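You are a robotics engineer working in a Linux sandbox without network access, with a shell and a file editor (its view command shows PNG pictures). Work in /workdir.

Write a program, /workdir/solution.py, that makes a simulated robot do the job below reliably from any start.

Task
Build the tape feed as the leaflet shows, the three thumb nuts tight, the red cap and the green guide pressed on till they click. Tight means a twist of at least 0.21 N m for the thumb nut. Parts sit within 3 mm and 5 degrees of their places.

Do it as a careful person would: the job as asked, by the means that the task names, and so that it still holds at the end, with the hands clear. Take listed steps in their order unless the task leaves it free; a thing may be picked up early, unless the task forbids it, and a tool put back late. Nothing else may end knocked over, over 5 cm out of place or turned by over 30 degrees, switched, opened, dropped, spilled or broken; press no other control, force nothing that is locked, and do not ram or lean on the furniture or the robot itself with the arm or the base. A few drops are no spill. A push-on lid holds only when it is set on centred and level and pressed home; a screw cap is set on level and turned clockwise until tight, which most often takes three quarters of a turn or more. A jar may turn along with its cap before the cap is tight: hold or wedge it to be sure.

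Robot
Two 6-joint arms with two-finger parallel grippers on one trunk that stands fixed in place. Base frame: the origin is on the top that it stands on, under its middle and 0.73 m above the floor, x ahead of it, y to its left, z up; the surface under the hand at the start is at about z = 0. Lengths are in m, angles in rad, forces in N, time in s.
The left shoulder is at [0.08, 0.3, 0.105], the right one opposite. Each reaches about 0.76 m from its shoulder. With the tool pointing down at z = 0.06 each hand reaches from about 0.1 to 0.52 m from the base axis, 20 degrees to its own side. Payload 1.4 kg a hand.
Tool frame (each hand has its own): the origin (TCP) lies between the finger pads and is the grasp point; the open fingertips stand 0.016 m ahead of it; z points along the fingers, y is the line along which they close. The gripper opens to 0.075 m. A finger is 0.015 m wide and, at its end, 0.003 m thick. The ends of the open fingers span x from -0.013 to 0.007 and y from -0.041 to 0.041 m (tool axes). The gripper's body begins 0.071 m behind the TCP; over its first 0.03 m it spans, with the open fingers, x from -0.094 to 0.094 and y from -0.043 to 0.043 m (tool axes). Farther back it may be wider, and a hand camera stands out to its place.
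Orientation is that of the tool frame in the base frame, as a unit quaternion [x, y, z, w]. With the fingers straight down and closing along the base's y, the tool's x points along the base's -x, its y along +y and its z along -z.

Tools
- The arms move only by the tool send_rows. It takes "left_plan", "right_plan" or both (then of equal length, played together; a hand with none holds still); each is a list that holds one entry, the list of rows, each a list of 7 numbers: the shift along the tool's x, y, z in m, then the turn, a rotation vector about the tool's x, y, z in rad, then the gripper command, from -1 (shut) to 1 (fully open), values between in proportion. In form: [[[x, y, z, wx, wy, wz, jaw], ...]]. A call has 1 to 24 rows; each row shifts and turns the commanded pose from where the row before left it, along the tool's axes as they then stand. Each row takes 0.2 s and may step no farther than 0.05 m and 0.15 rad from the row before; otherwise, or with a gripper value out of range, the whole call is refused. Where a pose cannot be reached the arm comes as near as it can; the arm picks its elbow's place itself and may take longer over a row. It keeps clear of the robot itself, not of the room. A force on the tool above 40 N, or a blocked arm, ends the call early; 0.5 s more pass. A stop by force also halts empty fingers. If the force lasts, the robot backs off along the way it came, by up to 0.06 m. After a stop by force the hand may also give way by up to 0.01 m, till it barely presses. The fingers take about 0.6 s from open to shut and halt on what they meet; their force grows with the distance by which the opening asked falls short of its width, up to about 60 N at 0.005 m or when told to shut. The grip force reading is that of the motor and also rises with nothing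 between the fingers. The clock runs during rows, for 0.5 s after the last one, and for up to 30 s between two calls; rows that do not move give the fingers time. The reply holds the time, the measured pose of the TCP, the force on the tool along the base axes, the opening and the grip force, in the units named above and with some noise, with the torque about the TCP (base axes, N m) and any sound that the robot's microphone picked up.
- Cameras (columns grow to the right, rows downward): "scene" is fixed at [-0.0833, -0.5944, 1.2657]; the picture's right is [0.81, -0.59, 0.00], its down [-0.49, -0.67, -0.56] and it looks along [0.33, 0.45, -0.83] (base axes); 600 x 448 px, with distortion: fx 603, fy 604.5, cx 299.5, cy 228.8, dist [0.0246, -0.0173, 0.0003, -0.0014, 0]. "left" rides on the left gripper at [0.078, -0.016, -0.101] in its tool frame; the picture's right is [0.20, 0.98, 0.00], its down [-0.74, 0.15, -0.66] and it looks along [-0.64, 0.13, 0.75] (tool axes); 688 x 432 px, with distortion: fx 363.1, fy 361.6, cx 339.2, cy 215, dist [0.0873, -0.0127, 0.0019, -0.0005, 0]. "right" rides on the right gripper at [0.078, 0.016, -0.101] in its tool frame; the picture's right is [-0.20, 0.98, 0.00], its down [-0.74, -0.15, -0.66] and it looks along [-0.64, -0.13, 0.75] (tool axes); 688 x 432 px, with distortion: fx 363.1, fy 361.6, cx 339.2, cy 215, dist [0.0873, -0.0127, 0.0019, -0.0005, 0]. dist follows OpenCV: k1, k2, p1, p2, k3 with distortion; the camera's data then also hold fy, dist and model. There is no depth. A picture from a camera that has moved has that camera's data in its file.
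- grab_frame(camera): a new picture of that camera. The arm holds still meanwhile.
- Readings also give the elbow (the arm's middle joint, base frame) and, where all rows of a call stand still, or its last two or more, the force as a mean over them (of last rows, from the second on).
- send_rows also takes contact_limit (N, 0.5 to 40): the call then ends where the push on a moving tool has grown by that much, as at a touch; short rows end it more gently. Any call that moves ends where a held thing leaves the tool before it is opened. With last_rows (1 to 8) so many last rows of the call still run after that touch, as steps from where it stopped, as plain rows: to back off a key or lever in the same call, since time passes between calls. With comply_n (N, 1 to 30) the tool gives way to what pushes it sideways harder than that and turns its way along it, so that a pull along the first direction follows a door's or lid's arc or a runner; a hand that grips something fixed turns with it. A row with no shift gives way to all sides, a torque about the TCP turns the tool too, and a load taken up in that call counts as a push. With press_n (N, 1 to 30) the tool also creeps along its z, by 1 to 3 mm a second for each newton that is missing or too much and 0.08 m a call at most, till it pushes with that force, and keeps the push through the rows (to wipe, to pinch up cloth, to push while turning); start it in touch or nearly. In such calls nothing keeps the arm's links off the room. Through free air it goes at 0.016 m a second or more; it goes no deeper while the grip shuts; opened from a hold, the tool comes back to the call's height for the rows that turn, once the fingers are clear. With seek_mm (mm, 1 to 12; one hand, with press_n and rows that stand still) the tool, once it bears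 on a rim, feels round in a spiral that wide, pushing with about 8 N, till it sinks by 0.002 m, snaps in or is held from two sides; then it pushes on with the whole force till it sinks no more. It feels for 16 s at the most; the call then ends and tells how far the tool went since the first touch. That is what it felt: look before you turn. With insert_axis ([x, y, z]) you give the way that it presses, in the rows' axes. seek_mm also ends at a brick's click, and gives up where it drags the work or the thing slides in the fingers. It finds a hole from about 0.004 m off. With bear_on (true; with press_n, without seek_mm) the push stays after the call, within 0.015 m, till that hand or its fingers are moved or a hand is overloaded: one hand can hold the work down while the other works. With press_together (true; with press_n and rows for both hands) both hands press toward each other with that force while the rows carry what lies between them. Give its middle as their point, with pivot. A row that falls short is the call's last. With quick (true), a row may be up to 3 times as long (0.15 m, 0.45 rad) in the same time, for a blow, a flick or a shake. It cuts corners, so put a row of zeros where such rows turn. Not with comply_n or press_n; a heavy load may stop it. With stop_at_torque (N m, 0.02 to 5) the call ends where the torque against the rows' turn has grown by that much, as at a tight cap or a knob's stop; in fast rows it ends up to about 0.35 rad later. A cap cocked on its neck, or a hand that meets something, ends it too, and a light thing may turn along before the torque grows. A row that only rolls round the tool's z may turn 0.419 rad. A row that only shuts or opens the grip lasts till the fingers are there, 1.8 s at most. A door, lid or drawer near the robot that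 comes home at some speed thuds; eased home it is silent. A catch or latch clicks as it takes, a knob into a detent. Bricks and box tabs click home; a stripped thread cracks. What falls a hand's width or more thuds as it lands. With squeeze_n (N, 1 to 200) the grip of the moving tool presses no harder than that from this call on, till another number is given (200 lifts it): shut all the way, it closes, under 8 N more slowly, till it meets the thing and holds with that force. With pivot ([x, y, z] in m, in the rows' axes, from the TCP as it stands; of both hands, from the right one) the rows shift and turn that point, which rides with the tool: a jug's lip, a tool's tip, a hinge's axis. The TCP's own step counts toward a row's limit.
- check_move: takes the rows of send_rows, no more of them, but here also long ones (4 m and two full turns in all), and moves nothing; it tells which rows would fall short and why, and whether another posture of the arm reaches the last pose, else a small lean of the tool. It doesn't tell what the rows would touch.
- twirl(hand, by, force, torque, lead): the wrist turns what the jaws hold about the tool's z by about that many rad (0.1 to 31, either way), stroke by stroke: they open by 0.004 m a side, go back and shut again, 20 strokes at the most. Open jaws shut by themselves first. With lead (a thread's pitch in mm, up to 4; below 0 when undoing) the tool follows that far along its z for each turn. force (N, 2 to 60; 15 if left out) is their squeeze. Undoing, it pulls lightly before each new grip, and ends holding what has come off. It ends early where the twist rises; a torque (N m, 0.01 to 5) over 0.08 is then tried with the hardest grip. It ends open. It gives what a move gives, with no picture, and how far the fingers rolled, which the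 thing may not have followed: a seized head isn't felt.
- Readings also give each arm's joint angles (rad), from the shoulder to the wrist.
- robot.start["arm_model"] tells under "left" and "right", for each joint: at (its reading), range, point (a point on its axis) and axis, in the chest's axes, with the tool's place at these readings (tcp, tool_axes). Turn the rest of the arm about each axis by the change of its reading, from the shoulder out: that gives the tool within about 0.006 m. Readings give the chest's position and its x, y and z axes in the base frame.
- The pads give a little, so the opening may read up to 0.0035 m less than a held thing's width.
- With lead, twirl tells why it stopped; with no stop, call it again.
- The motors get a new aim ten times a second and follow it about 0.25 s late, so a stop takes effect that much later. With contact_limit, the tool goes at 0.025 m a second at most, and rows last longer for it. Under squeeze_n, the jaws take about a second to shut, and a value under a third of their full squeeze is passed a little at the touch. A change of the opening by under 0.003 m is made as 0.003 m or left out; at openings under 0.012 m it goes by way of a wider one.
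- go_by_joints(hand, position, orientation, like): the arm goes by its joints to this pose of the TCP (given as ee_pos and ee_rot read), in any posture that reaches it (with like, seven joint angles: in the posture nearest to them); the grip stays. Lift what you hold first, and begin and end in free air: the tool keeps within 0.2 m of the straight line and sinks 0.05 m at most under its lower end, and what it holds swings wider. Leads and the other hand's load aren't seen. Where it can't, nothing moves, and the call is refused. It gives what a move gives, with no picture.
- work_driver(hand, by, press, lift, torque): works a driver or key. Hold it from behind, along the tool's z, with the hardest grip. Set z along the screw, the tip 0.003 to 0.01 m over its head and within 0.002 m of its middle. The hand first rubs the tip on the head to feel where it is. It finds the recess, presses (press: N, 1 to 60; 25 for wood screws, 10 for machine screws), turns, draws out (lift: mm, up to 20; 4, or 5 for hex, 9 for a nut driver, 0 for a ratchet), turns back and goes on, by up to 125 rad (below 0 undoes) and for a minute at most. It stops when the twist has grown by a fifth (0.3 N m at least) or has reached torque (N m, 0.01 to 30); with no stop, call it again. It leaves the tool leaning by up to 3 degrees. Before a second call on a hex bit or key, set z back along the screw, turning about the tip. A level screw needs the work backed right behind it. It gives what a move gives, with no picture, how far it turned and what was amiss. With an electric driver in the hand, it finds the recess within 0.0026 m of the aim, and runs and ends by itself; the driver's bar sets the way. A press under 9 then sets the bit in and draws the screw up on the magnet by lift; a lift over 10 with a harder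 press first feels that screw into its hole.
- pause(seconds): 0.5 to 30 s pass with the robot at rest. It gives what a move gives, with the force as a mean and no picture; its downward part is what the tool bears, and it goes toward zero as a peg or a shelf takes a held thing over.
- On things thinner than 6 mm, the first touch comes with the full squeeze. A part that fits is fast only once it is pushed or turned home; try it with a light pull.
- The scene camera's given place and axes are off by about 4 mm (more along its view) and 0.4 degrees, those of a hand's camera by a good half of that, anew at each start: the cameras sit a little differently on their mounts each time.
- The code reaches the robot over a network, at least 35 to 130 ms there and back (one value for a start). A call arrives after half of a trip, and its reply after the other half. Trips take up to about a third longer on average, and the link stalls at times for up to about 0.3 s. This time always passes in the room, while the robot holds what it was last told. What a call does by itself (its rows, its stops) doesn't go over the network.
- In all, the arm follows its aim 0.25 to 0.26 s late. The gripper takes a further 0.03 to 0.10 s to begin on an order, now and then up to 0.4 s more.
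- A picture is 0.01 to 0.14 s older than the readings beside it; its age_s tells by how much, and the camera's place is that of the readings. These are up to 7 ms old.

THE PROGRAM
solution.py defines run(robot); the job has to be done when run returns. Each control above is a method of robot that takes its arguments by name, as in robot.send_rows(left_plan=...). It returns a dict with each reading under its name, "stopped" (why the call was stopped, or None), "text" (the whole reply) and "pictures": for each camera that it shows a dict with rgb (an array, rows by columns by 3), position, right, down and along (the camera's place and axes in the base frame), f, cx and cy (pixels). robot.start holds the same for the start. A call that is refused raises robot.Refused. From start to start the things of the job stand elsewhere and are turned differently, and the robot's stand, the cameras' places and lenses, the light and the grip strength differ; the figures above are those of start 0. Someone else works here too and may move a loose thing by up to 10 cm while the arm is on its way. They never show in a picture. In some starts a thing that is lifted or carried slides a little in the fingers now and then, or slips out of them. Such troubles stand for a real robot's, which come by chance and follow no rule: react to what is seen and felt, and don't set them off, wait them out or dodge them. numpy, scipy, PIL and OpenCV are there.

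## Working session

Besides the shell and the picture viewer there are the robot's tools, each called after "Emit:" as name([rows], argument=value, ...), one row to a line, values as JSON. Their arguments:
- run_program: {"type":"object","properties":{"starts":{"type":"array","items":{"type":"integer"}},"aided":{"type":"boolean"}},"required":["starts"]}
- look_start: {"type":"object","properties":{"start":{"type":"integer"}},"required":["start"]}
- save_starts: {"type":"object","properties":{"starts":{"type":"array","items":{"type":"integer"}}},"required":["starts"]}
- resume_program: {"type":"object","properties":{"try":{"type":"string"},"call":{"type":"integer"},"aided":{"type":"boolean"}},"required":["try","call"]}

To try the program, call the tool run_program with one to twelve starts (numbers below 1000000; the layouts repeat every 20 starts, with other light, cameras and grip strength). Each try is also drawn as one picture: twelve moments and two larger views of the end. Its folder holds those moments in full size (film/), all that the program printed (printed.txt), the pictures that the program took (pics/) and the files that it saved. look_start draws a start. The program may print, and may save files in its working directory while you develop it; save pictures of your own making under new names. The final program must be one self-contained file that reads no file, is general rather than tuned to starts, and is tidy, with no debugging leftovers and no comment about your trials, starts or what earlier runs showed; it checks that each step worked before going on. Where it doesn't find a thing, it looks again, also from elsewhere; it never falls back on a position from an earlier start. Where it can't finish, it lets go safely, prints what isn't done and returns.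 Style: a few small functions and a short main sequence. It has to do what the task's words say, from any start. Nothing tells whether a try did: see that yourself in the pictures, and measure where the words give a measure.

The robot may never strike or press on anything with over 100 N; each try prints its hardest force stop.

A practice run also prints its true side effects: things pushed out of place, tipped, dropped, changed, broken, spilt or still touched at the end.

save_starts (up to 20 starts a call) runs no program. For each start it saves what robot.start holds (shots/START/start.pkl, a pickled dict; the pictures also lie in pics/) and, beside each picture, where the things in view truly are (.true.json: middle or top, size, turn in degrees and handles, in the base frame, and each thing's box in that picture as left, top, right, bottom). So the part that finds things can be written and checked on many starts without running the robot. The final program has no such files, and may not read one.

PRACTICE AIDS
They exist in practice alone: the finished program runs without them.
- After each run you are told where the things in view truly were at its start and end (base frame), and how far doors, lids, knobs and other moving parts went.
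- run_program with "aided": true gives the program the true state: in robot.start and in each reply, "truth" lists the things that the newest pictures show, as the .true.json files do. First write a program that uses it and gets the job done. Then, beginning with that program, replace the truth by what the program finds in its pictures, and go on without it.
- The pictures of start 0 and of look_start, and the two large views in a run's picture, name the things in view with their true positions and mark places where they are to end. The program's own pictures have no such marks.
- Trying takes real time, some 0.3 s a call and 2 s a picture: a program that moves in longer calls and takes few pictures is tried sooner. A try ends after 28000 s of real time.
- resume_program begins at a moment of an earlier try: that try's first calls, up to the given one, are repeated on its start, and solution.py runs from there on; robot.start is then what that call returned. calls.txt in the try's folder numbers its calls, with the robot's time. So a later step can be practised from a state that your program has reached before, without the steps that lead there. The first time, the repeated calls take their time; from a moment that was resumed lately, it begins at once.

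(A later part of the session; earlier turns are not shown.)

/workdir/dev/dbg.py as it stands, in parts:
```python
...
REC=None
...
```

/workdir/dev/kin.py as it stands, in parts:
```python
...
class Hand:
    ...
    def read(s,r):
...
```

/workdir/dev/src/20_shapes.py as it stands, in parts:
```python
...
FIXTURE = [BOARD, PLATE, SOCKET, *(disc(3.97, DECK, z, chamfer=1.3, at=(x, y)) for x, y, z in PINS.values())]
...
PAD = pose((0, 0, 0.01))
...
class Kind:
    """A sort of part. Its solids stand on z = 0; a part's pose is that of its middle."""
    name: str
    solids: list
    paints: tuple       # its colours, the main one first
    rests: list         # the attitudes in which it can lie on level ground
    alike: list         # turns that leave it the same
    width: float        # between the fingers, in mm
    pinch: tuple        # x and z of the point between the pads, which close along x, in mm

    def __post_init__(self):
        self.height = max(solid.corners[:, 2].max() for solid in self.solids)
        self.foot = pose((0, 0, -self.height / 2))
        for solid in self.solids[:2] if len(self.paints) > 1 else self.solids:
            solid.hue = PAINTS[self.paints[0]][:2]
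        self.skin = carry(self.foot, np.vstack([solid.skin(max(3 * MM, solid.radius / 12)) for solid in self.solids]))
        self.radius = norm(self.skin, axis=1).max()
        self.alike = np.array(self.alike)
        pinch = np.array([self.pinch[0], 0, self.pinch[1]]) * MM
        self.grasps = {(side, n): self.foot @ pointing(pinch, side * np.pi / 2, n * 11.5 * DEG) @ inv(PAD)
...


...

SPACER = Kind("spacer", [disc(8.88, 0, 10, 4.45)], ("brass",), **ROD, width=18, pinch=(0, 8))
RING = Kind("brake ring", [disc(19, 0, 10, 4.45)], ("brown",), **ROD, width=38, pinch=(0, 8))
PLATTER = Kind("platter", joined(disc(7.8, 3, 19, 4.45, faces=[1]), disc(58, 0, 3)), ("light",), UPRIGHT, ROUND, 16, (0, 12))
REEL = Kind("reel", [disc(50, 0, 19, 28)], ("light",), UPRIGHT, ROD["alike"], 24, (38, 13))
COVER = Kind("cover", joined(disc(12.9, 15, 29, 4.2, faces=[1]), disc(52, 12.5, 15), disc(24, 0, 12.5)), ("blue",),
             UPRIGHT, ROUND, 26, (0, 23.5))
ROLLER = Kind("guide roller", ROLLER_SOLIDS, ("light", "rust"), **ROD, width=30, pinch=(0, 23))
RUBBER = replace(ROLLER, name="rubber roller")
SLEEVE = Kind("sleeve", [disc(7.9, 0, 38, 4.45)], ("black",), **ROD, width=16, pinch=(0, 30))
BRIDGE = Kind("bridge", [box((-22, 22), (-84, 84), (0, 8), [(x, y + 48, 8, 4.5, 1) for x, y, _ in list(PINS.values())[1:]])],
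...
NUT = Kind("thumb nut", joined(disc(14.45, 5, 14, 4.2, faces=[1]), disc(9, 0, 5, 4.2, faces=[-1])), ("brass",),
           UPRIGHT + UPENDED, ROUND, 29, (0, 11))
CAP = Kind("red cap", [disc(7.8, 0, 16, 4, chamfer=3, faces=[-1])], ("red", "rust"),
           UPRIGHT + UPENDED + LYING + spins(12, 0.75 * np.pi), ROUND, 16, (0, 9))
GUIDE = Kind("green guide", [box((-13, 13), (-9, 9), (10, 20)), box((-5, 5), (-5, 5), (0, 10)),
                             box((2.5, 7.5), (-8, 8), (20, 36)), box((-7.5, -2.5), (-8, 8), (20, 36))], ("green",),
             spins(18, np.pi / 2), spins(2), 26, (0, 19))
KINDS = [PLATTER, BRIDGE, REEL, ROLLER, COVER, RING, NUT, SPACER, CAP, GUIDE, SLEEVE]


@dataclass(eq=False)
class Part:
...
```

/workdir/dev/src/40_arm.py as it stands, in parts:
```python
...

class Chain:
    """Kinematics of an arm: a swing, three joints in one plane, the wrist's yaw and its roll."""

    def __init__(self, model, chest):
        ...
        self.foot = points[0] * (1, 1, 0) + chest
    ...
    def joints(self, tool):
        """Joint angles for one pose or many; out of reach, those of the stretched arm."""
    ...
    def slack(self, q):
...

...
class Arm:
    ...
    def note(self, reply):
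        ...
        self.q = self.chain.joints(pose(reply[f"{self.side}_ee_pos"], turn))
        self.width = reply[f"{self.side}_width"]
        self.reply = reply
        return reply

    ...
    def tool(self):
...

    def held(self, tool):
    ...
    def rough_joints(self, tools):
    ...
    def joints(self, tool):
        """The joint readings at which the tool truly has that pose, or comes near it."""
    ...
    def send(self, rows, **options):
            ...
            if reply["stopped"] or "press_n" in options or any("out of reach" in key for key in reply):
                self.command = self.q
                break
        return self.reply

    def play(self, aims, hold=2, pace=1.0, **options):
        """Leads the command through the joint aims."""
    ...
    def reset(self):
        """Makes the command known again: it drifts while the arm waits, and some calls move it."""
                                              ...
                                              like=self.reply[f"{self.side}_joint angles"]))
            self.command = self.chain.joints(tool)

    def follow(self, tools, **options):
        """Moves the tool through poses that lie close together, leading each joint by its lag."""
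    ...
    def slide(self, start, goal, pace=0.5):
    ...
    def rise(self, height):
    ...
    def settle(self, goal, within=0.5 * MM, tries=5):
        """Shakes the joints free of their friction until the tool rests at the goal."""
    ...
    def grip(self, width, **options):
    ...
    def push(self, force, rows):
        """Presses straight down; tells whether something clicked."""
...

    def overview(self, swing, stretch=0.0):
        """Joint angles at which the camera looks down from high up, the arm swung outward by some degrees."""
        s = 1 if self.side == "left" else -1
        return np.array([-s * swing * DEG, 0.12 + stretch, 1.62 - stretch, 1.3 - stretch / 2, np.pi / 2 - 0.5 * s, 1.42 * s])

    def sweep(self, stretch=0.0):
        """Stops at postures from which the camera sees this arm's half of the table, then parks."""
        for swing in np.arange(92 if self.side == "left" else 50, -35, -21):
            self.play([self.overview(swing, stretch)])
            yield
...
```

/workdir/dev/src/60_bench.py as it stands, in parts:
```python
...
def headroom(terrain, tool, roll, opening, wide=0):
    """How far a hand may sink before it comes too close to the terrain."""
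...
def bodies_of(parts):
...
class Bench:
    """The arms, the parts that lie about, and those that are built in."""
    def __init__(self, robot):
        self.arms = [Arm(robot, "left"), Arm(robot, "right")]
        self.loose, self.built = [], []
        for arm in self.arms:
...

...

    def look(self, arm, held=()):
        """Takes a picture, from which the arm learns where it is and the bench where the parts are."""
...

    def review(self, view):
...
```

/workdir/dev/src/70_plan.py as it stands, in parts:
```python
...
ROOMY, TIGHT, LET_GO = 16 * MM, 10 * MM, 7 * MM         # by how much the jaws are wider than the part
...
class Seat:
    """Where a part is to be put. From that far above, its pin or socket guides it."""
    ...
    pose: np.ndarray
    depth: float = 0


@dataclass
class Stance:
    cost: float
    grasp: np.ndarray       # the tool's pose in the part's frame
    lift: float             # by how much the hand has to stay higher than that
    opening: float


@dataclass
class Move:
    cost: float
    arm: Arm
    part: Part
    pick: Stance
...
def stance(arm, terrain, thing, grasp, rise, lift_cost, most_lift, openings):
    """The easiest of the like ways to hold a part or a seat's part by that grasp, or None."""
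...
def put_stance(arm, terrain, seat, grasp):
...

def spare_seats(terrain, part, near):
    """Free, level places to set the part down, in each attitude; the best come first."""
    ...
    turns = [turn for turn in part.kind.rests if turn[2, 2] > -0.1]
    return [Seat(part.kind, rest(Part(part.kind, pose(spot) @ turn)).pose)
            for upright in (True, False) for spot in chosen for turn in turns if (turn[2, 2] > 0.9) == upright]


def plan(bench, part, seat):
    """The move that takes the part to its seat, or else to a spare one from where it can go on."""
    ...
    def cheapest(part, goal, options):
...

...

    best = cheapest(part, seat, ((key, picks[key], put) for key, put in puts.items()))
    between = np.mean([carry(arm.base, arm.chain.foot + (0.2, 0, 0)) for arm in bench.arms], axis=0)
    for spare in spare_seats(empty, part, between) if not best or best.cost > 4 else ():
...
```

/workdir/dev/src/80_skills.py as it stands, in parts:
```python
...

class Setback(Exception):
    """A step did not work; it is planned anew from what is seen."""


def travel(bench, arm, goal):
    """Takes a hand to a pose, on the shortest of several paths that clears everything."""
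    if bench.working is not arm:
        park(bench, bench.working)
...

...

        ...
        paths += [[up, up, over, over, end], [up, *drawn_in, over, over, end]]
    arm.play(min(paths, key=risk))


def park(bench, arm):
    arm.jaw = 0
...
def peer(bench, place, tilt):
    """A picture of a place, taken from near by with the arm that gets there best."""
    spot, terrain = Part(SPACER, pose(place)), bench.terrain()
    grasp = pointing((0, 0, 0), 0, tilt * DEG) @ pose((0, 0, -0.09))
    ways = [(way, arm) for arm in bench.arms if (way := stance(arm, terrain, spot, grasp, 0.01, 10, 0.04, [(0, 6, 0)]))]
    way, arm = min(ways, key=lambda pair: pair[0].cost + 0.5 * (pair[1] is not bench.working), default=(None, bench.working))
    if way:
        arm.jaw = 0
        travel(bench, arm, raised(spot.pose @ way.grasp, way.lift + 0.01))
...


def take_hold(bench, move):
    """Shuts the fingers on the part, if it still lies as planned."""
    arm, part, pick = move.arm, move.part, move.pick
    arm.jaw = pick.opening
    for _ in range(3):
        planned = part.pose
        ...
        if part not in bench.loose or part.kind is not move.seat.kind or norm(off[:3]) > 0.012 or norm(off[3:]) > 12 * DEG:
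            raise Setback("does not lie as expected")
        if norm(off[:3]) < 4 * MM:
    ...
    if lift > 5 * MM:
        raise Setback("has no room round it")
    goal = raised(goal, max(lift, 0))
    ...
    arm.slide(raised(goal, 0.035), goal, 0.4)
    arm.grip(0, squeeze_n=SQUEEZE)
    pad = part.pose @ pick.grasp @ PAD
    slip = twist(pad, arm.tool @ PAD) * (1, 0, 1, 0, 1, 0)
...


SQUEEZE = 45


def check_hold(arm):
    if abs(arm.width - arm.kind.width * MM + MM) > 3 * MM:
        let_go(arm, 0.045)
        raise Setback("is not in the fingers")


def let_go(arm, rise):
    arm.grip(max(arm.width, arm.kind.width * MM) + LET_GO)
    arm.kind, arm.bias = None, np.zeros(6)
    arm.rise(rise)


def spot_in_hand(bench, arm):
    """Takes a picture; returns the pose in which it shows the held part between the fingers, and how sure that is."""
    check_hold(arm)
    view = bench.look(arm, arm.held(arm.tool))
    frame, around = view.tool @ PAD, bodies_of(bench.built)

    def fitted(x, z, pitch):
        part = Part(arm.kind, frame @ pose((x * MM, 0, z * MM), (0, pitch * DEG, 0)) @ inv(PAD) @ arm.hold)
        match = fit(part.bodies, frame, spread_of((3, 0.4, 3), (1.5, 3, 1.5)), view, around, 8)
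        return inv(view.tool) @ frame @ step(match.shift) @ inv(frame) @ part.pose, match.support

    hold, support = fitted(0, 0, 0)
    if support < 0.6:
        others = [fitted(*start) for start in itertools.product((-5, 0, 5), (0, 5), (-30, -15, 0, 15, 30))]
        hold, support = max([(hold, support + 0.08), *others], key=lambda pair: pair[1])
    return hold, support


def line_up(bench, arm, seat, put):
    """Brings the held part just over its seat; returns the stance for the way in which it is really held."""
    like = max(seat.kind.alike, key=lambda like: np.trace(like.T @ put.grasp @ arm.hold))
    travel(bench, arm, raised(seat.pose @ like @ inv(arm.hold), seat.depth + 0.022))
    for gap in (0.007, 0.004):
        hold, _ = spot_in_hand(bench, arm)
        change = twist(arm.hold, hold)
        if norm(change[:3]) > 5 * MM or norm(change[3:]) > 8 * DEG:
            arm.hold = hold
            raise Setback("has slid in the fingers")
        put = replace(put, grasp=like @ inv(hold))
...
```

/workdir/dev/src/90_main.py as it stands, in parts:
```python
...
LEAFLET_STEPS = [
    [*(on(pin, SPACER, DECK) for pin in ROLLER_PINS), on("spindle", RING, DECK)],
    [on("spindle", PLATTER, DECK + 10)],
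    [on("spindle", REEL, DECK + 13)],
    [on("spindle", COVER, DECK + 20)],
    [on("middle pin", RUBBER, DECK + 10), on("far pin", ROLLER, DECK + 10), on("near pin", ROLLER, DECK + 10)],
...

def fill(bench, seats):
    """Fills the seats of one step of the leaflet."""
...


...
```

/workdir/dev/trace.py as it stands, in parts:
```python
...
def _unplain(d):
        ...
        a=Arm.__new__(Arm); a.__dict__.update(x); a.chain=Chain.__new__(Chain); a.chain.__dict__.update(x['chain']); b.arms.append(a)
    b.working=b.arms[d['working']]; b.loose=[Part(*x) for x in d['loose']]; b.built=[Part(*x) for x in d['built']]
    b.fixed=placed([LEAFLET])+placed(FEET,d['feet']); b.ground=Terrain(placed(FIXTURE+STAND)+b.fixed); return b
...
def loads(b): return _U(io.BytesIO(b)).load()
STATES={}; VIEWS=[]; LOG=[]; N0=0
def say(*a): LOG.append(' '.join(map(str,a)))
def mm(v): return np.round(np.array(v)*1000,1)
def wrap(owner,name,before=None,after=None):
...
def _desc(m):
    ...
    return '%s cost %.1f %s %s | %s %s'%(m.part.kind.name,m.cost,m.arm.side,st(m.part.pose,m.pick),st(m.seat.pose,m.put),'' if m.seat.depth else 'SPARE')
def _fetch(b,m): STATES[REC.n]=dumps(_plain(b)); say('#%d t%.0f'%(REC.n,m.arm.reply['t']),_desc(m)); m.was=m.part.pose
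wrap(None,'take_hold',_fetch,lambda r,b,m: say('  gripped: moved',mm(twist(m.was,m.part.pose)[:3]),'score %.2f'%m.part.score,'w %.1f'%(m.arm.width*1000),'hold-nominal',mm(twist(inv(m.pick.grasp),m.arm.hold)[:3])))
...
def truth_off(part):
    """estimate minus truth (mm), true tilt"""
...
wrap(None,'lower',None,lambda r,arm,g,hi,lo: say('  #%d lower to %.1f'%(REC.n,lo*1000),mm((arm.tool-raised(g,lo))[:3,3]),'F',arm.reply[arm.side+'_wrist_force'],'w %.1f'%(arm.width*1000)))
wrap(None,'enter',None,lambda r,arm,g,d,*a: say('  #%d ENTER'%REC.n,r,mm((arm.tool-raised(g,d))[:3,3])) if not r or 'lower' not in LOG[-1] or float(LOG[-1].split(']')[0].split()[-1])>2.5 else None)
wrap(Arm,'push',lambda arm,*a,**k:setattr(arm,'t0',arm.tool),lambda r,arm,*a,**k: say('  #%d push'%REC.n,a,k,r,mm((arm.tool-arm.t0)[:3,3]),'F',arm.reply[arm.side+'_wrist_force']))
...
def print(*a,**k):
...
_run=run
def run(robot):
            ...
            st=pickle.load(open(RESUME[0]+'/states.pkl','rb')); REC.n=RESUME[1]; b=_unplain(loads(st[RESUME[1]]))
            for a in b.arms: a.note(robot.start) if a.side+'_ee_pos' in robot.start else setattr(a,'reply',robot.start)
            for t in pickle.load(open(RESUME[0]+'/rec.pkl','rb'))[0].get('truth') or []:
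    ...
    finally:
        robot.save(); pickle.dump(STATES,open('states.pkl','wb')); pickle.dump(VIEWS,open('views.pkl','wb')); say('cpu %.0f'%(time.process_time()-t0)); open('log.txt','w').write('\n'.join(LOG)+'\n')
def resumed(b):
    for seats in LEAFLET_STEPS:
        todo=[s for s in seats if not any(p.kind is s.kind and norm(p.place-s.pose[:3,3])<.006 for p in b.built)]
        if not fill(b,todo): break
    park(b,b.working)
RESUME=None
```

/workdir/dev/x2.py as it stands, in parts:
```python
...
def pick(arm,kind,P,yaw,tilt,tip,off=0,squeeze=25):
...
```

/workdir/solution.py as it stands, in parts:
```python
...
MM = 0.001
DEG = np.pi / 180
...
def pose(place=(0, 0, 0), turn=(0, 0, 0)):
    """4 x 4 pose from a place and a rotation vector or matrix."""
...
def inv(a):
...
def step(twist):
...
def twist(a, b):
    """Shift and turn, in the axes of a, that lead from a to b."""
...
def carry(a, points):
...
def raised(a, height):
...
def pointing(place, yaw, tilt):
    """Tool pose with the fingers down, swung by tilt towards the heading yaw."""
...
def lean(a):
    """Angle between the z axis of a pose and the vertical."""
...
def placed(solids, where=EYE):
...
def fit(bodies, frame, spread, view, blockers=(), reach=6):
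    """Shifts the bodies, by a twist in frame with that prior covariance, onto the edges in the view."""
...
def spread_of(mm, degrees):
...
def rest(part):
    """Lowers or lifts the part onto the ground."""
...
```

```bash
cd /workdir; tail -n +11 runs/016*/log.txt | cut -c1-150
```

```text
  #372 lower to 3.0 [-0.1 -0.8  4.1] F [0.8, 0.5, 2.1] w 28.1
short 0.004133883601708482
[([0.335, 0.167, 0.081], -73.0, 0)]
33
first #375 [1.3 0.5 3. ] q5 -1.85 lag -0.004 T [0.02, 0.07, 0.01] F [1.5, -0.7, 2.3] w 0.0281 None
[([0.335, 0.167, 0.081], 73.0, 0)]
pull #377 [-0.3  1.5  0.6] q5 -1.85 lag -0.000 T [0.05, -0.1, 0.01] F [-0.8, -0.2, -5.4] w 0.0281 None
[([0.335, 0.167, 0.081], 73.0, 0)]
back #379 [-0.2 -0.4  0.3] q5 -1.85 lag -0.000 T [0.03, 0.07, -0.01] F [0.9, -2.4, 1.1] w 0.0281 None
ret #383 [ 0.7 -0.9  1.4] q5 1.89 lag -0.002 T [0.0, -0.03, -0.04] F [1.1, -0.2, 0.6] w 0.0428 None
grip #384 [ 0.1 -1.5  1.4] q5 1.89 lag 0.000 T [0.01, 0.01, 0.0] F [1.0, -0.1, 1.1] w 0.0277 None
turn #386 [1.8 1.3 0.7] q5 -1.85 lag -0.004 T [0.08, 0.12, 0.04] F [1.3, -0.2, -0.4] w 0.0277 None
[([0.335, 0.167, 0.08], -155.0, 0)]
ret #391 [0.5 0.2 0.9] q5 1.89 lag 0.001 T [-0.02, 0.01, -0.04] F [0.3, -0.2, -0.6] w 0.0428 None
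grip #392 [0.3 0.5 0.9] q5 1.88 lag 0.001 T [0.05, 0.05, -0.01] F [0.8, 0.3, -0.3] w 0.0284 None
turn #394 [ 0.5 -0.3 -0.1] q5 -1.85 lag -0.003 T [-0.03, -0.05, 0.01] F [-0.5, 0.8, 0.1] w 0.0284 None
[([0.335, 0.167, 0.079], -24.0, 0)]
ret #399 [0.5 0.8 1.4] q5 1.89 lag -0.001 T [0.03, -0.01, 0.0] F [0.4, -0.2, 0.0] w 0.0432 None
grip #400 [0.4 0.6 1.5] q5 1.89 lag -0.001 T [0.0, -0.01, 0.0] F [-0.6, 0.6, -0.1] w 0.0281 None
turn #402 [1.1 1.  1.1] q5 -1.85 lag -0.002 T [0.01, -0.01, -0.01] F [0.2, 0.1, 0.3] w 0.0277 None
[([0.335, 0.167, 0.078], 113.0, 0)]
ret #407 [0.9 0.9 1.4] q5 1.89 lag 0.000 T [-0.01, 0.01, 0.0] F [1.5, -0.9, 1.1] w 0.0428 None
grip #408 [0.3 0.7 1.4] q5 1.88 lag 0.002 T [-0.02, 0.04, -0.01] F [0.0, -0.1, -0.3] w 0.0281 None
turn #410 [0.7 0.2 0.8] q5 -1.85 lag -0.009 T [-0.08, -0.1, 0.04] F [0.7, -0.3, 0.7] w 0.0281 None
[([0.335, 0.167, 0.078], -117.0, 0)]
ret #415 [ 0.8 -0.5  1. ] q5 1.88 lag 0.003 T [-0.01, 0.02, -0.01] F [1.3, 0.0, -1.5] w 0.0428 None
grip #416 [ 0.2 -0.5  0.9] q5 1.88 lag 0.003 T [-0.04, -0.08, -0.01] F [-0.4, -0.2, -0.4] w 0.0281 None
turn #418 [1.5 1.  0.5] q5 -1.85 lag -0.003 T [-0.03, -0.05, 0.02] F [0.6, 0.7, 0.0] w 0.0281 None
[([0.335, 0.167, 0.077], 17.0, 0)]
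ret #423 [1.3 0.6 1.3] q5 1.89 lag -0.003 T [0.0, -0.01, 0.02] F [-0.6, 0.3, -0.4] w 0.0432 None
grip #424 [0.7 0.8 1.4] q5 1.89 lag 0.000 T [0.03, 0.0, -0.02] F [0.9, -1.3, 0.6] w 0.0277 None
turn #426 [0.9 0.3 0.6] q5 -1.85 lag -0.003 T [-0.02, -0.04, 0.04] F [0.3, 0.5, -0.1] w 0.0277 None
[([0.335, 0.167, 0.076], 147.0, 0)]
ret #431 [-0.1  0.9  1.4] q5 1.88 lag 0.002 T [0.0, 0.02, -0.04] F [1.2, -0.5, -0.1] w 0.0425 None
grip #432 [0.2 0.1 1. ] q5 1.88 lag 0.003 T [-0.02, 0.09, 0.0] F [0.2, 0.2, -0.5] w 0.0281 None
turn #434 [0.6 0.4 0.1] q5 -1.85 lag -0.006 T [-0.08, -0.07, 0.03] F [1.1, 0.0, -0.5] w 0.0281 None
[([0.335, 0.167, 0.075], -82.0, 0)]
ret #439 [ 0.7 -1.2  1.2] q5 1.89 lag -0.002 T [0.0, 0.0, -0.02] F [2.3, 0.0, 1.0] w 0.0432 None
grip #440 [ 0.4 -0.6  1.2] q5 1.89 lag -0.001 T [0.03, 0.15, 0.0] F [2.1, -0.8, 0.1] w 0.0281 None
turn #442 [1.2 0.6 0.6] q5 -1.85 lag -0.001 T [0.04, 0.03, 0.0] F [0.5, 0.3, -0.3] w 0.0277 None
[([0.335, 0.167, 0.074], 54.0, 0)]
ret #447 [-0.6  0.3  1.5] q5 1.89 lag -0.003 T [-0.02, 0.01, -0.02] F [-1.0, -0.6, -0.3] w 0.0428 None
grip #448 [0.1 0.2 1.8] q5 1.89 lag -0.003 T [-0.04, 0.02, 0.02] F [0.3, 0.3, -0.4] w 0.0281 None
turn #450 [0.5 1.  1.1] q5 -1.85 lag -0.010 T [-0.06, -0.07, 0.08] F [0.8, 0.0, -0.2] w 0.0281 None
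[([0.335, 0.167, 0.074], -89.0, 0)]
ret #455 [-0.4  0.1  1.6] q5 1.88 lag 0.003 T [0.01, 0.0, -0.01] F [1.9, 0.6, 1.3] w 0.0432 None
grip #456 [0.2 0.3 1.6] q5 1.88 lag 0.001 T [-0.03, 0.03, -0.02] F [0.0, -0.1, 0.0] w 0.0284 None
   #457 send_rows {'stopped': 'stopped in row 5 (left hand): the torque grew by the amount asked; the commanded pose is now the measured one', 'stoppe
turn #457 [0.9 0.5 1.7] q5 1.45 lag 0.000 T [0.05, 0.01, -0.01] F [1.3, -1.8, 0.9] w 0.0277 stopped in row 5 (left hand): the torque grew by the amoun
[([0.335, 0.167, 0.074], -98.0, 0)]
grip 12 #462 [0.2 1.4 1.1] q5 1.88 lag 0.003 T [0.02, -0.06, -0.01] F [0.6, 0.3, 0.6] w 0.0284 None
  step #464 [0.4 1.5 1.1] q5 1.86 lag -0.018 T [0.03, 0.04, 0.1] F [0.2, -0.8, 0.5] w 0.0284 None
  step #465 [0.1 1.  1.1] q5 1.82 lag -0.018 T [0.0, -0.03, 0.11] F [-0.2, 0.4, 0.0] w 0.0284 None
  step #466 [ 0.  -0.1  1.3] q5 1.78 lag -0.020 T [0.0, -0.07, 0.07] F [-0.3, 1.0, 0.7] w 0.0284 None
  step #467 [ 0.2 -0.   1.4] q5 1.74 lag -0.020 T [-0.02, 0.02, 0.06] F [-1.1, 0.0, 0.9] w 0.0284 None
  step #468 [0.7 0.5 1.3] q5 1.70 lag -0.015 T [0.01, -0.04, 0.04] F [-0.8, 0.0, -0.6] w 0.0284 None
  step #469 [0.3 0.  1.4] q5 1.65 lag -0.012 T [-0.04, -0.03, 0.03] F [-1.0, 0.9, -0.5] w 0.0284 None
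  step #470 [0.5 0.4 1.5] q5 1.61 lag -0.014 T [-0.02, 0.01, 0.02] F [-0.3, 0.7, -0.6] w 0.0281 None
  step #471 [0.5 0.2 1.5] q5 1.57 lag -0.009 T [0.02, 0.04, 0.03] F [-1.5, -0.9, 0.2] w 0.0281 None
[([0.335, 0.167, 0.074], -98.0, 0)]
grip 20 #476 [0.1 0.2 0.9] q5 1.89 lag -0.002 T [-0.02, 0.06, 0.02] F [2.1, -0.8, 1.0] w 0.0281 None
  step #478 [0.2 0.4 1. ] q5 1.87 lag -0.023 T [0.05, 0.11, 0.13] F [0.3, -1.6, 0.2] w 0.0281 None
  step #479 [0.4 0.4 1.1] q5 1.83 lag -0.028 T [0.02, 0.11, 0.21] F [-0.1, -0.5, -0.6] w 0.0281 None
  step #480 [0.4 1.  1.1] q5 1.79 lag -0.026 T [0.03, 0.08, 0.17] F [-1.3, -0.7, 1.6] w 0.0281 None
  step #481 [0.5 1.3 1.2] q5 1.74 lag -0.021 T [0.05, 0.08, 0.16] F [-1.3, 0.0, 0.3] w 0.0281 None
  step #482 [0.4 0.6 1.1] q5 1.70 lag -0.017 T [-0.01, -0.03, 0.11] F [-0.6, 0.3, 0.0] w 0.0281 None
  step #483 [0.4 0.8 1.2] q5 1.66 lag -0.020 T [0.03, 0.04, 0.11] F [-1.6, -0.2, -0.1] w 0.0281 None
  step #484 [0.4 0.4 1.2] q5 1.61 lag -0.013 T [0.02, 0.12, 0.08] F [-0.7, -0.2, -0.5] w 0.0281 None
  step #485 [0.2 0.5 1.2] q5 1.57 lag -0.014 T [-0.01, 0.03, 0.03] F [-1.8, 0.6, -0.1] w 0.0281 None
[([0.335, 0.167, 0.074], -99.0, 0)]
grip 30 #490 [-0.1 -0.1  0.8] q5 1.89 lag -0.003 T [0.01, 0.1, 0.06] F [1.4, 0.2, 1.3] w 0.0277 None
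  step #492 [0.1 0.3 0.8] q5 1.87 lag -0.029 T [0.1, 0.12, 0.24] F [-0.4, 0.4, 0.4] w 0.0277 None
  step #493 [0.2 0.2 0.8] q5 1.84 lag -0.038 T [0.01, 0.07, 0.3] F [0.1, 0.1, -0.2] w 0.0277 None
  step #494 [-0.  -0.1  0.8] q5 1.81 lag -0.050 T [-0.04, 0.07, 0.3] F [-0.4, -0.2, -0.8] w 0.0277 None
  step #495 [0.8 1.3 0.7] q5 1.76 lag -0.042 T [0.09, 0.1, 0.36] F [-1.2, 0.3, 1.0] w 0.0277 None
  step #496 [ 0.2 -0.1  0.9] q5 1.73 lag -0.044 T [-0.02, 0.1, 0.31] F [-0.8, -0.5, 0.1] w 0.0281 None
  step #497 [0.4 0.  0.8] q5 1.68 lag -0.039 T [-0.02, -0.11, 0.31] F [-2.2, -0.1, 1.0] w 0.0281 None
  step #498 [0.4 0.3 0.9] q5 1.63 lag -0.029 T [0.03, 0.22, 0.2] F [-0.7, -1.2, -1.1] w 0.0281 None
  step #499 [0.5 0.4 1. ] q5 1.59 lag -0.029 T [-0.07, -0.05, 0.23] F [-0.9, 0.1, 0.4] w 0.0281 None
[([0.335, 0.167, 0.074], -105.0, 0)]
grip 60 #504 [0.3 1.1 0.4] q5 1.89 lag -0.003 T [-0.04, -0.14, -0.02] F [0.5, 0.2, -0.3] w 0.027 None
  step #506 [0.6 1.6 0.4] q5 1.88 lag -0.030 T [0.11, 0.09, 0.23] F [-0.6, -0.6, -0.4] w 0.027 None
  step #507 [0.5 1.2 0.5] q5 1.85 lag -0.049 T [0.17, 0.21, 0.4] F [-0.3, -1.1, -0.5] w 0.027 None
  step #508 [0.5 1.4 0.5] q5 1.82 lag -0.053 T [0.0, 0.24, 0.41] F [-0.7, -0.5, 0.0] w 0.027 None
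  step #509 [0.7 1.4 0.5] q5 1.77 lag -0.052 T [0.03, 0.17, 0.37] F [0.6, 0.7, 0.8] w 0.027 None
  step #510 [0.5 1.1 0.5] q5 1.74 lag -0.062 T [-0.03, 0.05, 0.53] F [-1.2, -1.3, 0.1] w 0.027 None
  step #511 [0.7 1.3 0.5] q5 1.71 lag -0.068 T [0.11, 0.23, 0.58] F [-0.6, -1.3, -0.2] w 0.027 None
  step #512 [0.7 1.3 0.5] q5 1.67 lag -0.071 T [0.11, -0.03, 0.62] F [-1.3, -0.9, 0.2] w 0.027 None
  step #513 [0.4 1.1 0.5] q5 1.62 lag -0.063 T [-0.15, -0.37, 0.61] F [-3.3, 1.1, 0.0] w 0.027 None
[([0.335, 0.167, 0.074], -118.0, 0)]
cpu 6
```

```bash
cd /workdir/dev
python3 - <<'E'
p='src/80_skills.py'; s=open(p).read()
s=s[:s.index("def check_hold")]
s=s.replace('''

class Setback(Exception):
    """A step did not work; it is planned anew from what is seen."""
''','')
s=s.replace('''    arm.play(min(paths, key=risk))
''','''    arm.play(min(paths, key=risk))
    if np.abs(arm.q - end).max() > 0.1:
        raise Setback("the hand did not get there")
''')
s=s.replace('''    grasp = pointing((0, 0, 0), 0, tilt * DEG) @ pose((0, 0, -0.09))
    ways = [(way, arm) for arm in bench.arms if (way := stance(arm, terrain, spot, grasp, 0.01, 10, 0.04, [(0, 6, 0)]))]
    way, arm = min(ways, key=lambda pair: pair[0].cost + 0.5 * (pair[1] is not bench.working), default=(None, bench.working))
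    if way:
''','''    ways = [(way.cost + abs(more) / 10 + (arm is not bench.working), way, arm) for arm in bench.arms for more in (0, 15, 30)
            if (way := stance(arm, terrain, spot, pointing((0, 0, 0), 0, (tilt + more) * DEG) @ pose((0, 0, -0.09)),
                              0.01, 10, 0.04, [(0, 6, 0)]))]
    _, way, arm = min(ways, key=lambda row: row[0], default=(0, None, bench.working))
    if way:
''')
s=s.replace('raise Setback("does not lie as expected")','raise Setback(f"the {part.kind.name} does not lie as expected")').replace('raise Setback("has no room round it")','raise Setback(f"there is no room round the {part.kind.name}")')
s=s.replace("""    arm.grip(0, squeeze_n=SQUEEZE)
""","""    arm.grip(0, squeeze_n=part.kind.squeeze)
""").replace("""SQUEEZE = 45


""","")
s=s.replace("    arm.jaw = pick.opening\n","    arm.jaw, bench.last_seen = pick.opening, part.place\n")
s+='''def check_hold(arm):
    if abs(arm.width - arm.kind.width * MM + MM) > 3.5 * MM:
        name = arm.kind.name
        let_go(arm, 0.045)
        raise Setback(f"the {name} is not in the fingers")


def let_go(arm, rise):
    kind, arm.kind = arm.kind, None
    arm.grip(max(arm.width, kind.width * MM) + LET_GO)
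    arm.rise(rise)


def spot_in_hand(bench, arm):
    """Takes a picture; returns the pose in which it shows the held part between the fingers, and how sure that is."""
    check_hold(arm)
    view = bench.look(arm, arm.held(arm.tool))
    frame, around = view.tool @ PAD, bodies_of(bench.built)

    def fitted(x, z, pitch):
        part = Part(arm.kind, frame @ pose((x * MM, 0, z * MM), (0, pitch * DEG, 0)) @ inv(PAD) @ arm.hold)
        match = fit(part.bodies, frame, spread_of((3, 0.4, 3), (1.5, 3, 1.5)), view, around, 8)
        return inv(view.tool) @ frame @ step(match.shift) @ inv(frame) @ part.pose, match.support

    hold, support = fitted(0, 0, 0)
    if support < 0.6:
        others = [fitted(*start) for start in itertools.product((-5, 0, 5), (0, 5), (-30, -15, 0, 15, 30))]
        hold, support = max([(hold, support + 0.08), *others], key=lambda pair: pair[1])
    return hold, support


def line_up(bench, arm, seat, put, gaps):
    """Brings the held part just over its seat; returns the stance for the way in which it is really held."""
    for _ in range(3):
        like = max(seat.kind.alike, key=lambda like: np.trace(like.T @ put.grasp @ arm.hold))
        travel(bench, arm, raised(seat.pose @ like @ inv(arm.hold), seat.depth + 0.022))
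        for gap in gaps:
            hold, _ = spot_in_hand(bench, arm)
            change = twist(arm.hold, hold)
            if norm(change[:3]) > 6 * MM or norm(change[3:]) > 8 * DEG:
                break
            arm.settle(raised(seat.pose @ like @ inv(hold), seat.depth + gap), gap / 8)
        else:
            return replace(put, grasp=like @ inv(hold))
        arm.hold = hold
        if not (put := put_stance(arm, bench.terrain(), seat, inv(hold))):
            break
    raise Setback(f"the {seat.kind.name} has slid in the fingers")


def lower(arm, goal, high, low):
    """Lowers the held part from one height over its seat to another; returns by how much it falls short."""
    arm.slide(raised(goal, high), raised(goal, low), 0.1 if high - low < 0.015 else 0.3)
    return (arm.tool - goal)[2, 3] - low


def enter(arm, seat, goal, radius):
    """Sets the held part on the tip of its pin and, if it does not sink, feels round with a light push."""
    low, short = seat.depth - 7 * MM, 2.5 * MM if seat.kind not in FAST else 5.5 * MM
    if lower(arm, goal, seat.depth + 4 * MM, low) > short:
        arm.follow([pose(radius * np.sin(a / 6) * np.array([np.cos(a), np.sin(a), 0])) @ raised(goal, low)
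                    for a in np.linspace(0, 6 * np.pi, 22)])
    return (arm.tool - goal)[2, 3] - low < short


def stroke(arm, seat, goal):
    """Poses of the tool round a nut, clockwise, from as far back to as far on as the arm gets."""
    tools = np.array([seat.pose @ pose(turn=(0, 0, -angle)) @ inv(seat.pose) @ goal for angle in np.arange(-32, 33) / 8])
    barred = arm.chain.slack(arm.rough_joints(tools)) < 0.04
    barred[32] = False
    return tools[~barred & (barred.cumsum() == barred.cumsum()[32])]


def ahead(arm, tools):
    """The rest of a way, from the pose that the tool is nearest to."""
    return [arm.tool, *tools[np.abs(arm.rough_joints(tools) - arm.q).max(1).argmin():]]


def start_thread(arm, seat, goal):
    """Turns the nut on the tip of its pin; tells whether it then holds against a light pull."""
    arm.follow(ahead(arm, stroke(arm, seat, raised(goal, seat.depth - 7 * MM))))
    before = arm.tool
    arm.rise(7 * MM)
    return (arm.tool - before)[2, 3] < 3 * MM


def tighten(arm, seat):
    """Runs the held nut down stroke by stroke; tells whether it withstood the full twist."""
    tools = seat.pose @ NUT.alike @ NUT.grasps[1, 0]
    way = stroke(arm, seat, tools[np.abs(arm.rough_joints(tools) - arm.q).max(1).argmin()])
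    snug = False
    for _ in range(int(600 / len(way))):
        arm.kind = None
        arm.grip(NUT.width * MM + ROOMY)
        arm.reset()
        arm.follow(ahead(arm, way[::-1]))
        arm.grip(0, squeeze_n=60 if snug else 25)
        arm.kind = NUT
        check_hold(arm)
        if not snug:
            snug = arm.follow(way, stop_at_torque=0.25)["stopped"] or arm.twist > 0.15
            continue
        for angle in np.arange(1, min(2 * len(way), 20)) / 16:
            arm.play([arm.joints(seat.pose @ pose(turn=(0, 0, -angle)) @ inv(seat.pose) @ way[0]) + arm.bias])
            if arm.twist > 0.4:
                return True
        snug = False
    return False


def mount(bench, arm, seat, put):
    """Threads the held part on its pin, or into its socket."""
    if seat.kind is NUT:
        first = stroke(arm, seat, raised(seat.pose @ put.grasp, seat.depth))[:3][-1]
        put = replace(put, grasp=inv(seat.pose) @ raised(first, -seat.depth))
    for radius in (2, 2.5, 3.5, 4.5):
        put = line_up(bench, arm, seat, put, (7 * MM, 4 * MM))
        goal = seat.pose @ put.grasp
        sank = enter(arm, seat, goal, radius * MM)
        if seat.kind is NUT:
            if start_thread(arm, seat, goal):
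                return put
        elif sank:
            hold, support = spot_in_hand(bench, arm)
            if support < 0.6 or seat.bears(Part(seat.kind, arm.tool @ hold)):
                return put
        arm.rise(0.02)
    raise Setback(f"the {seat.kind.name} does not go on")


def drive_home(arm, seat, put):
    """Takes a mounted part down to its seat; tells whether it is fast there, as far as it has to be."""
    if seat.kind is NUT:
        return tighten(arm, seat)
    if seat.kind in FAST and arm.tool[2, 2] < -0.95:
        return arm.push(28, 10)
    high = (arm.tool - seat.pose @ put.grasp)[2, 3]
    goal = raised(arm.tool, -high)
    if high > put.lift and lower(arm, goal, high, put.lift) > 3 * MM and seat.kind not in FAST:
        arm.settle(raised(goal, put.lift), 1.2 * MM, 1)
    return seat.kind not in FAST


def find_on_seat(bench, view, seat):
    """The part that the view shows on a seat, or higher up on its pin, or None."""
    around = placed(FIXTURE) + bodies_of(bench.built)
    spread = spread_of((3, 3, 0.7) if seat.kind is REEL else (0.6, 0.6, 3), (2, 2, 1))
    best = Part(seat.kind, seat.pose, 0.45)
    for height in np.arange(0, seat.depth, 4 * MM):
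        start = raised(seat.pose, height)
        match = fit(Part(seat.kind, start).bodies, start, spread, view, around)
        if match.length > 40 and match.support > best.score + 0.1 * (height > 0):
            best = Part(seat.kind, start @ step(match.shift), match.support)
    return best if best.score > 0.45 else None


def install(bench, move):
    arm, seat, put = move.arm, move.seat, move.put
    if not seat.bears(move.part):
        arm.rise(0.03)
        put = mount(bench, arm, seat, put)
    fast = drive_home(arm, seat, put)
    let_go(arm, 0.02)
    part = find_on_seat(bench, bench.look(arm, [Part(seat.kind, seat.pose)]), seat)
    arm.rise(max(0, seat.pose[2, 3] + seat.depth + 0.035 - arm.tool[2, 3]))
    for tilt in (10, 30):
        if not (part and seat.holds(part)):
            part = find_on_seat(bench, peer(bench, seat.pose[:3, 3], tilt), seat) or part
    if part and fast and seat.holds(part):
        return bench.built.append(Part(seat.kind, part.pose if seat.kind is REEL else seat.pose))
    bench.loose += [part] if part else []
    raise Setback(f"the {seat.kind.name} is not home")


def set_aside(bench, arm, seat, put):
    put = line_up(bench, arm, seat, put, (12 * MM,))
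    lower(arm, seat.pose @ put.grasp, 12 * MM, put.lift)
    let_go(arm, 0.045)
    bench.loose.append(Part(seat.kind, seat.pose, 0.6))


def free_hand(bench):
    """Sets down whatever the working hand still holds."""
    arm = bench.working
    if not arm.kind:
        return
    bench.last_seen = arm.tool[:3, 3] * (1, 1, 0)
    check_hold(arm)
    terrain, part = bench.terrain(), arm.held(arm.tool)[0]
    arm.rise(max(0, 0.02 - terrain.headroom(carry(part.pose, part.kind.skin))))
    for spare in spare_seats(terrain, part, part.place, pose(turn=part.pose[:3, :3])):
        if put := put_stance(arm, terrain, spare, inv(arm.hold)):
            return set_aside(bench, arm, spare, put)
    arm.rise(min(0, 2 * MM - terrain.headroom(carry(arm.tool @ arm.hold, part.kind.skin))))
    let_go(arm, 0.045)


def search(bench, kind, tilt):
    """Looks over the table, first where a part was last seen, until all parts of a kind are known."""
    grid = [np.array([x, y, 0]) for x in (-0.13, 0.1) for y in np.arange(-0.45, 0.5, 0.15)]
    places = [bench.last_seen, *sorted(grid, key=lambda place: norm(place - bench.last_seen))]
    for place in [part.place for part in bench.loose if (kind, part.kind) == (RUBBER, ROLLER)] + places:
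        if not bench.lacks(kind):
            break
        bench.review(peer(bench, place, tilt))
'''
open(p,'w').write(s)

p='src/40_arm.py'; s=open(p).read()
s=s.replace('''

class Chain:''','''

class Setback(Exception):
    """A step did not work; it is planned anew from what is seen."""


class Chain:''')
s=s.replace('''                self.command = self.q
                break''','''                self.command = self.q
                if reply["stopped"] and "stop_at_torque" not in options:
                    raise Setback(reply["stopped"])
                break''')
s=s.replace('''        self.width = reply[f"{self.side}_width"]
''','''        self.width, self.twist = reply[f"{self.side}_width"], reply[f"{self.side}_torque"][2]
''')
s=s.replace("def overview(self, swing, stretch=0.0):","def overview(self, swing):").replace("0.12 + stretch, 1.62 - stretch, 1.3 - stretch / 2,","0.12, 1.62, 1.3,").replace("def sweep(self, stretch=0.0):","def sweep(self):").replace("self.overview(swing, stretch)","self.overview(swing)")
s=s.replace("""            self.command = self.chain.joints(tool)""","""            self.command, self.bias = self.chain.joints(tool), np.zeros(6)""")
open(p,'w').write(s)

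p='src/20_shapes.py'; s=open(p).read()
s=s.replace('''along x, in mm

''','''along x, in mm
    count: int = 1
    squeeze: float = 55     # N

''')
s=s.replace("width=18, pinch=(0, 8))","width=18, pinch=(0, 8), count=3)").replace("width=38, pinch=(0, 8))","width=38, pinch=(0, 8), squeeze=30)").replace("24, (38, 13))","24, (38, 13), squeeze=30)")
s=s.replace("width=30, pinch=(0, 23))","width=30, pinch=(0, 23), count=2)").replace('replace(ROLLER, name="rubber roller")','replace(ROLLER, name="rubber roller", count=1)').replace("width=16, pinch=(0, 30))","width=16, pinch=(0, 30), count=2)").replace("29, (0, 11))","29, (0, 11), count=3)")
s=s.replace("CAP, GUIDE, SLEEVE]\n","CAP, GUIDE, SLEEVE]\nFAST = (NUT, CAP, GUIDE)        # these are screwed or pressed on\n")
open(p,'w').write(s)

p='src/60_bench.py'; s=open(p).read()
s=s.replace("self.loose, self.built = [], []","self.loose, self.built, self.last_seen = [], [], np.zeros(3)")
s=s.replace('''    def look(self''','''    def lacks(self, kind):
        return sum(part.kind is kind for part in self.loose + self.built) < kind.count

    def look(self''')
open(p,'w').write(s)

p='src/70_plan.py'; s=open(p).read()
s=s.replace('''    depth: float = 0

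''','''    depth: float = 0

    def offset(self, part):
        """How far a part is beside the seat and above it, and by what angle it leans."""
        off = part.place - self.pose[:3, 3]
        return norm(off[:2]), off[2], min(lean(part.pose @ like) for like in part.kind.alike[[0, -1]])

    def bears(self, part):
        aside, above, leans = self.offset(part)
        return part.kind is self.kind and aside < 2.5 * MM and above < self.depth and leans < 12 * DEG

    def holds(self, part):
        aside, above, leans = self.offset(part)
        return aside < 2 * MM and abs(above) < 2.5 * MM and leans < 4 * DEG

''')
s=s.replace("def spare_seats(terrain, part, near):","def spare_seats(terrain, part, near, *other_turns):")
s=s.replace('''    return [Seat(part.kind, rest(Part(part.kind, pose(spot) @ turn)).pose)
            for upright in (True, False) for spot in chosen for turn in turns if (turn[2, 2] > 0.9) == upright]''','''    groups = [turn for turn in turns if turn[2, 2] > 0.9], [turn for turn in turns if turn[2, 2] <= 0.9], other_turns
    return [Seat(part.kind, rest(Part(part.kind, pose(spot) @ turn)).pose) for group in groups for spot in chosen for turn in group]''')
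s=s.replace('''    best = cheapest(part, seat, ((key, picks[key], put) for key, put in puts.items()))
''','''    if seat.bears(part):
        return cheapest(part, seat, ((key, pick, pick) for key, pick in picks.items() if abs(key[2]) < 2))
    best = cheapest(part, seat, ((key, picks[key], put) for key, put in puts.items()))
''')
open(p,'w').write(s)

p='src/90_main.py'; s=open(p).read()
s=s[:s.index("def fill")]+'''def next_move(bench, seats, tilt):
    """The easiest move towards one of the seats, or None."""
    mounted = [seat for seat in seats if any(map(seat.bears, bench.loose))]
    for seat in mounted + seats:
        search(bench, seat.kind, tilt)
        parts = list(filter(seat.bears, bench.loose)) or [part for part in bench.loose if part.kind is seat.kind]
        if moves := list(filter(None, (plan(bench, part, seat) for part in parts))):
            return min(moves, key=lambda move: move.cost)
        for part in parts:
            bench.review(peer(bench, part.place, tilt))
    raise Setback(f"there is no way to the {seats[0].kind.name}")


def fill(bench, seats):
    """Fills the seats of one step of the leaflet; tells whether that worked."""
    for tilt in [20, 0, 35] * (2 + 2 * len(seats)):
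        if not (seats := [seat for seat in seats if not any(map(seat.bears, bench.built))]):
            break
        try:
            free_hand(bench)
            move = next_move(bench, seats, tilt)
            take_hold(bench, move)
            if move.seat in seats:
                install(bench, move)
            else:
                move.arm.rise(0.03)
                set_aside(bench, move.arm, move.seat, move.put)
        except Setback as setback:
            print(f"Trying anew: {setback}.")
    return all(any(map(seat.bears, bench.built)) for seat in seats)


def run(robot):
    bench = Bench(robot)
    done = all(fill(bench, seats) for seats in LEAFLET_STEPS)
    for tidy_up in (free_hand, free_hand, lambda bench: park(bench, bench.working)):
        with suppress(Setback):
            tidy_up(bench)
    left = [seat.kind.name for seats in LEAFLET_STEPS for seat in seats if not any(map(seat.bears, bench.built))]
    print("The tape feed is built." if done else f"Not built in: {', '.join(left)}.")
'''
open(p,'w').write(s)

p='trace.py'; s=open(p).read()
s=s.replace("wrap(None,'enter',None,lambda r,arm,g,d,*a: say('  #%d ENTER'%REC.n,r,mm((arm.tool-raised(g,d))[:3,3])) if not r or 'lower' not in LOG[-1] or float(LOG[-1].split(']')[0].split()[-1])>2.5 else None)",
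"""wrap(None,'enter',lambda arm,*a:setattr(arm,'n1',REC.n),lambda r,arm,s,g,*a: say('  #%d SPIRAL'%REC.n,r,mm((arm.tool-raised(g,s.depth))[:3,3])) if REC.n>arm.n1+1 else None)
wrap(None,'start_thread',None,lambda r,*a: say('  #%d thread'%REC.n,r))
wrap(None,'tighten',None,lambda r,arm,s: say('  #%d tight'%REC.n,r,arm.twist))
wrap(None,'peer',lambda b,p,t: say('  #%d PEER'%REC.n,mm(p),t))
wrap(None,'find_on_seat',None,lambda p,b,v,s: say('  #%d seat'%REC.n,*(('NONE',) if not p else (mm(p.place-s.pose[:3,3]),'lean %.1f sup %.2f'%(lean(p.pose)/DEG,p.score),truth_off(p)))))""")
s=s.replace("say('#%d t%.0f'%(REC.n,m.arm.reply['t']),_desc(m))","say('#%d t%.0f wall%.0f'%(REC.n,m.arm.reply['t'],time.time()-W0),_desc(m))").replace("STATES={};","W0=time.time(); STATES={};")
s=s.replace("say('cpu %.0f'%(time.process_time()-t0))","say('cpu %.0f wall %.0f'%(time.process_time()-t0,time.time()-W0))")
s=s.replace("b.working=b.arms[d['working']];","b.last_seen=np.zeros(3); b.working=b.arms[d['working']];")
a=s.index("def resumed")
s=s[:a]+'''def resumed(b):
    global Bench
    B=Bench; Bench=lambda r:b
    try: _run(REC)
    finally: Bench=B
RESUME=None
'''
s=s.replace("for a in b.arms: a.note(robot.start) if a.side+'_ee_pos' in robot.start else setattr(a,'reply',robot.start)","r=robot._r.pause(seconds=0.5) if 'left_ee_pos' not in robot.start else robot.start\n            REC.n+=r is not robot.start\n            for a in b.arms: a.note(r)")
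open(p,'w').write(s)
E
cd ..; dev/build.sh dev/dbg.py dev/trace.py; python3 -c "import solution"; python3 -m pyflakes solution.py 2>/dev/null | head
```

```text
(no output)
```

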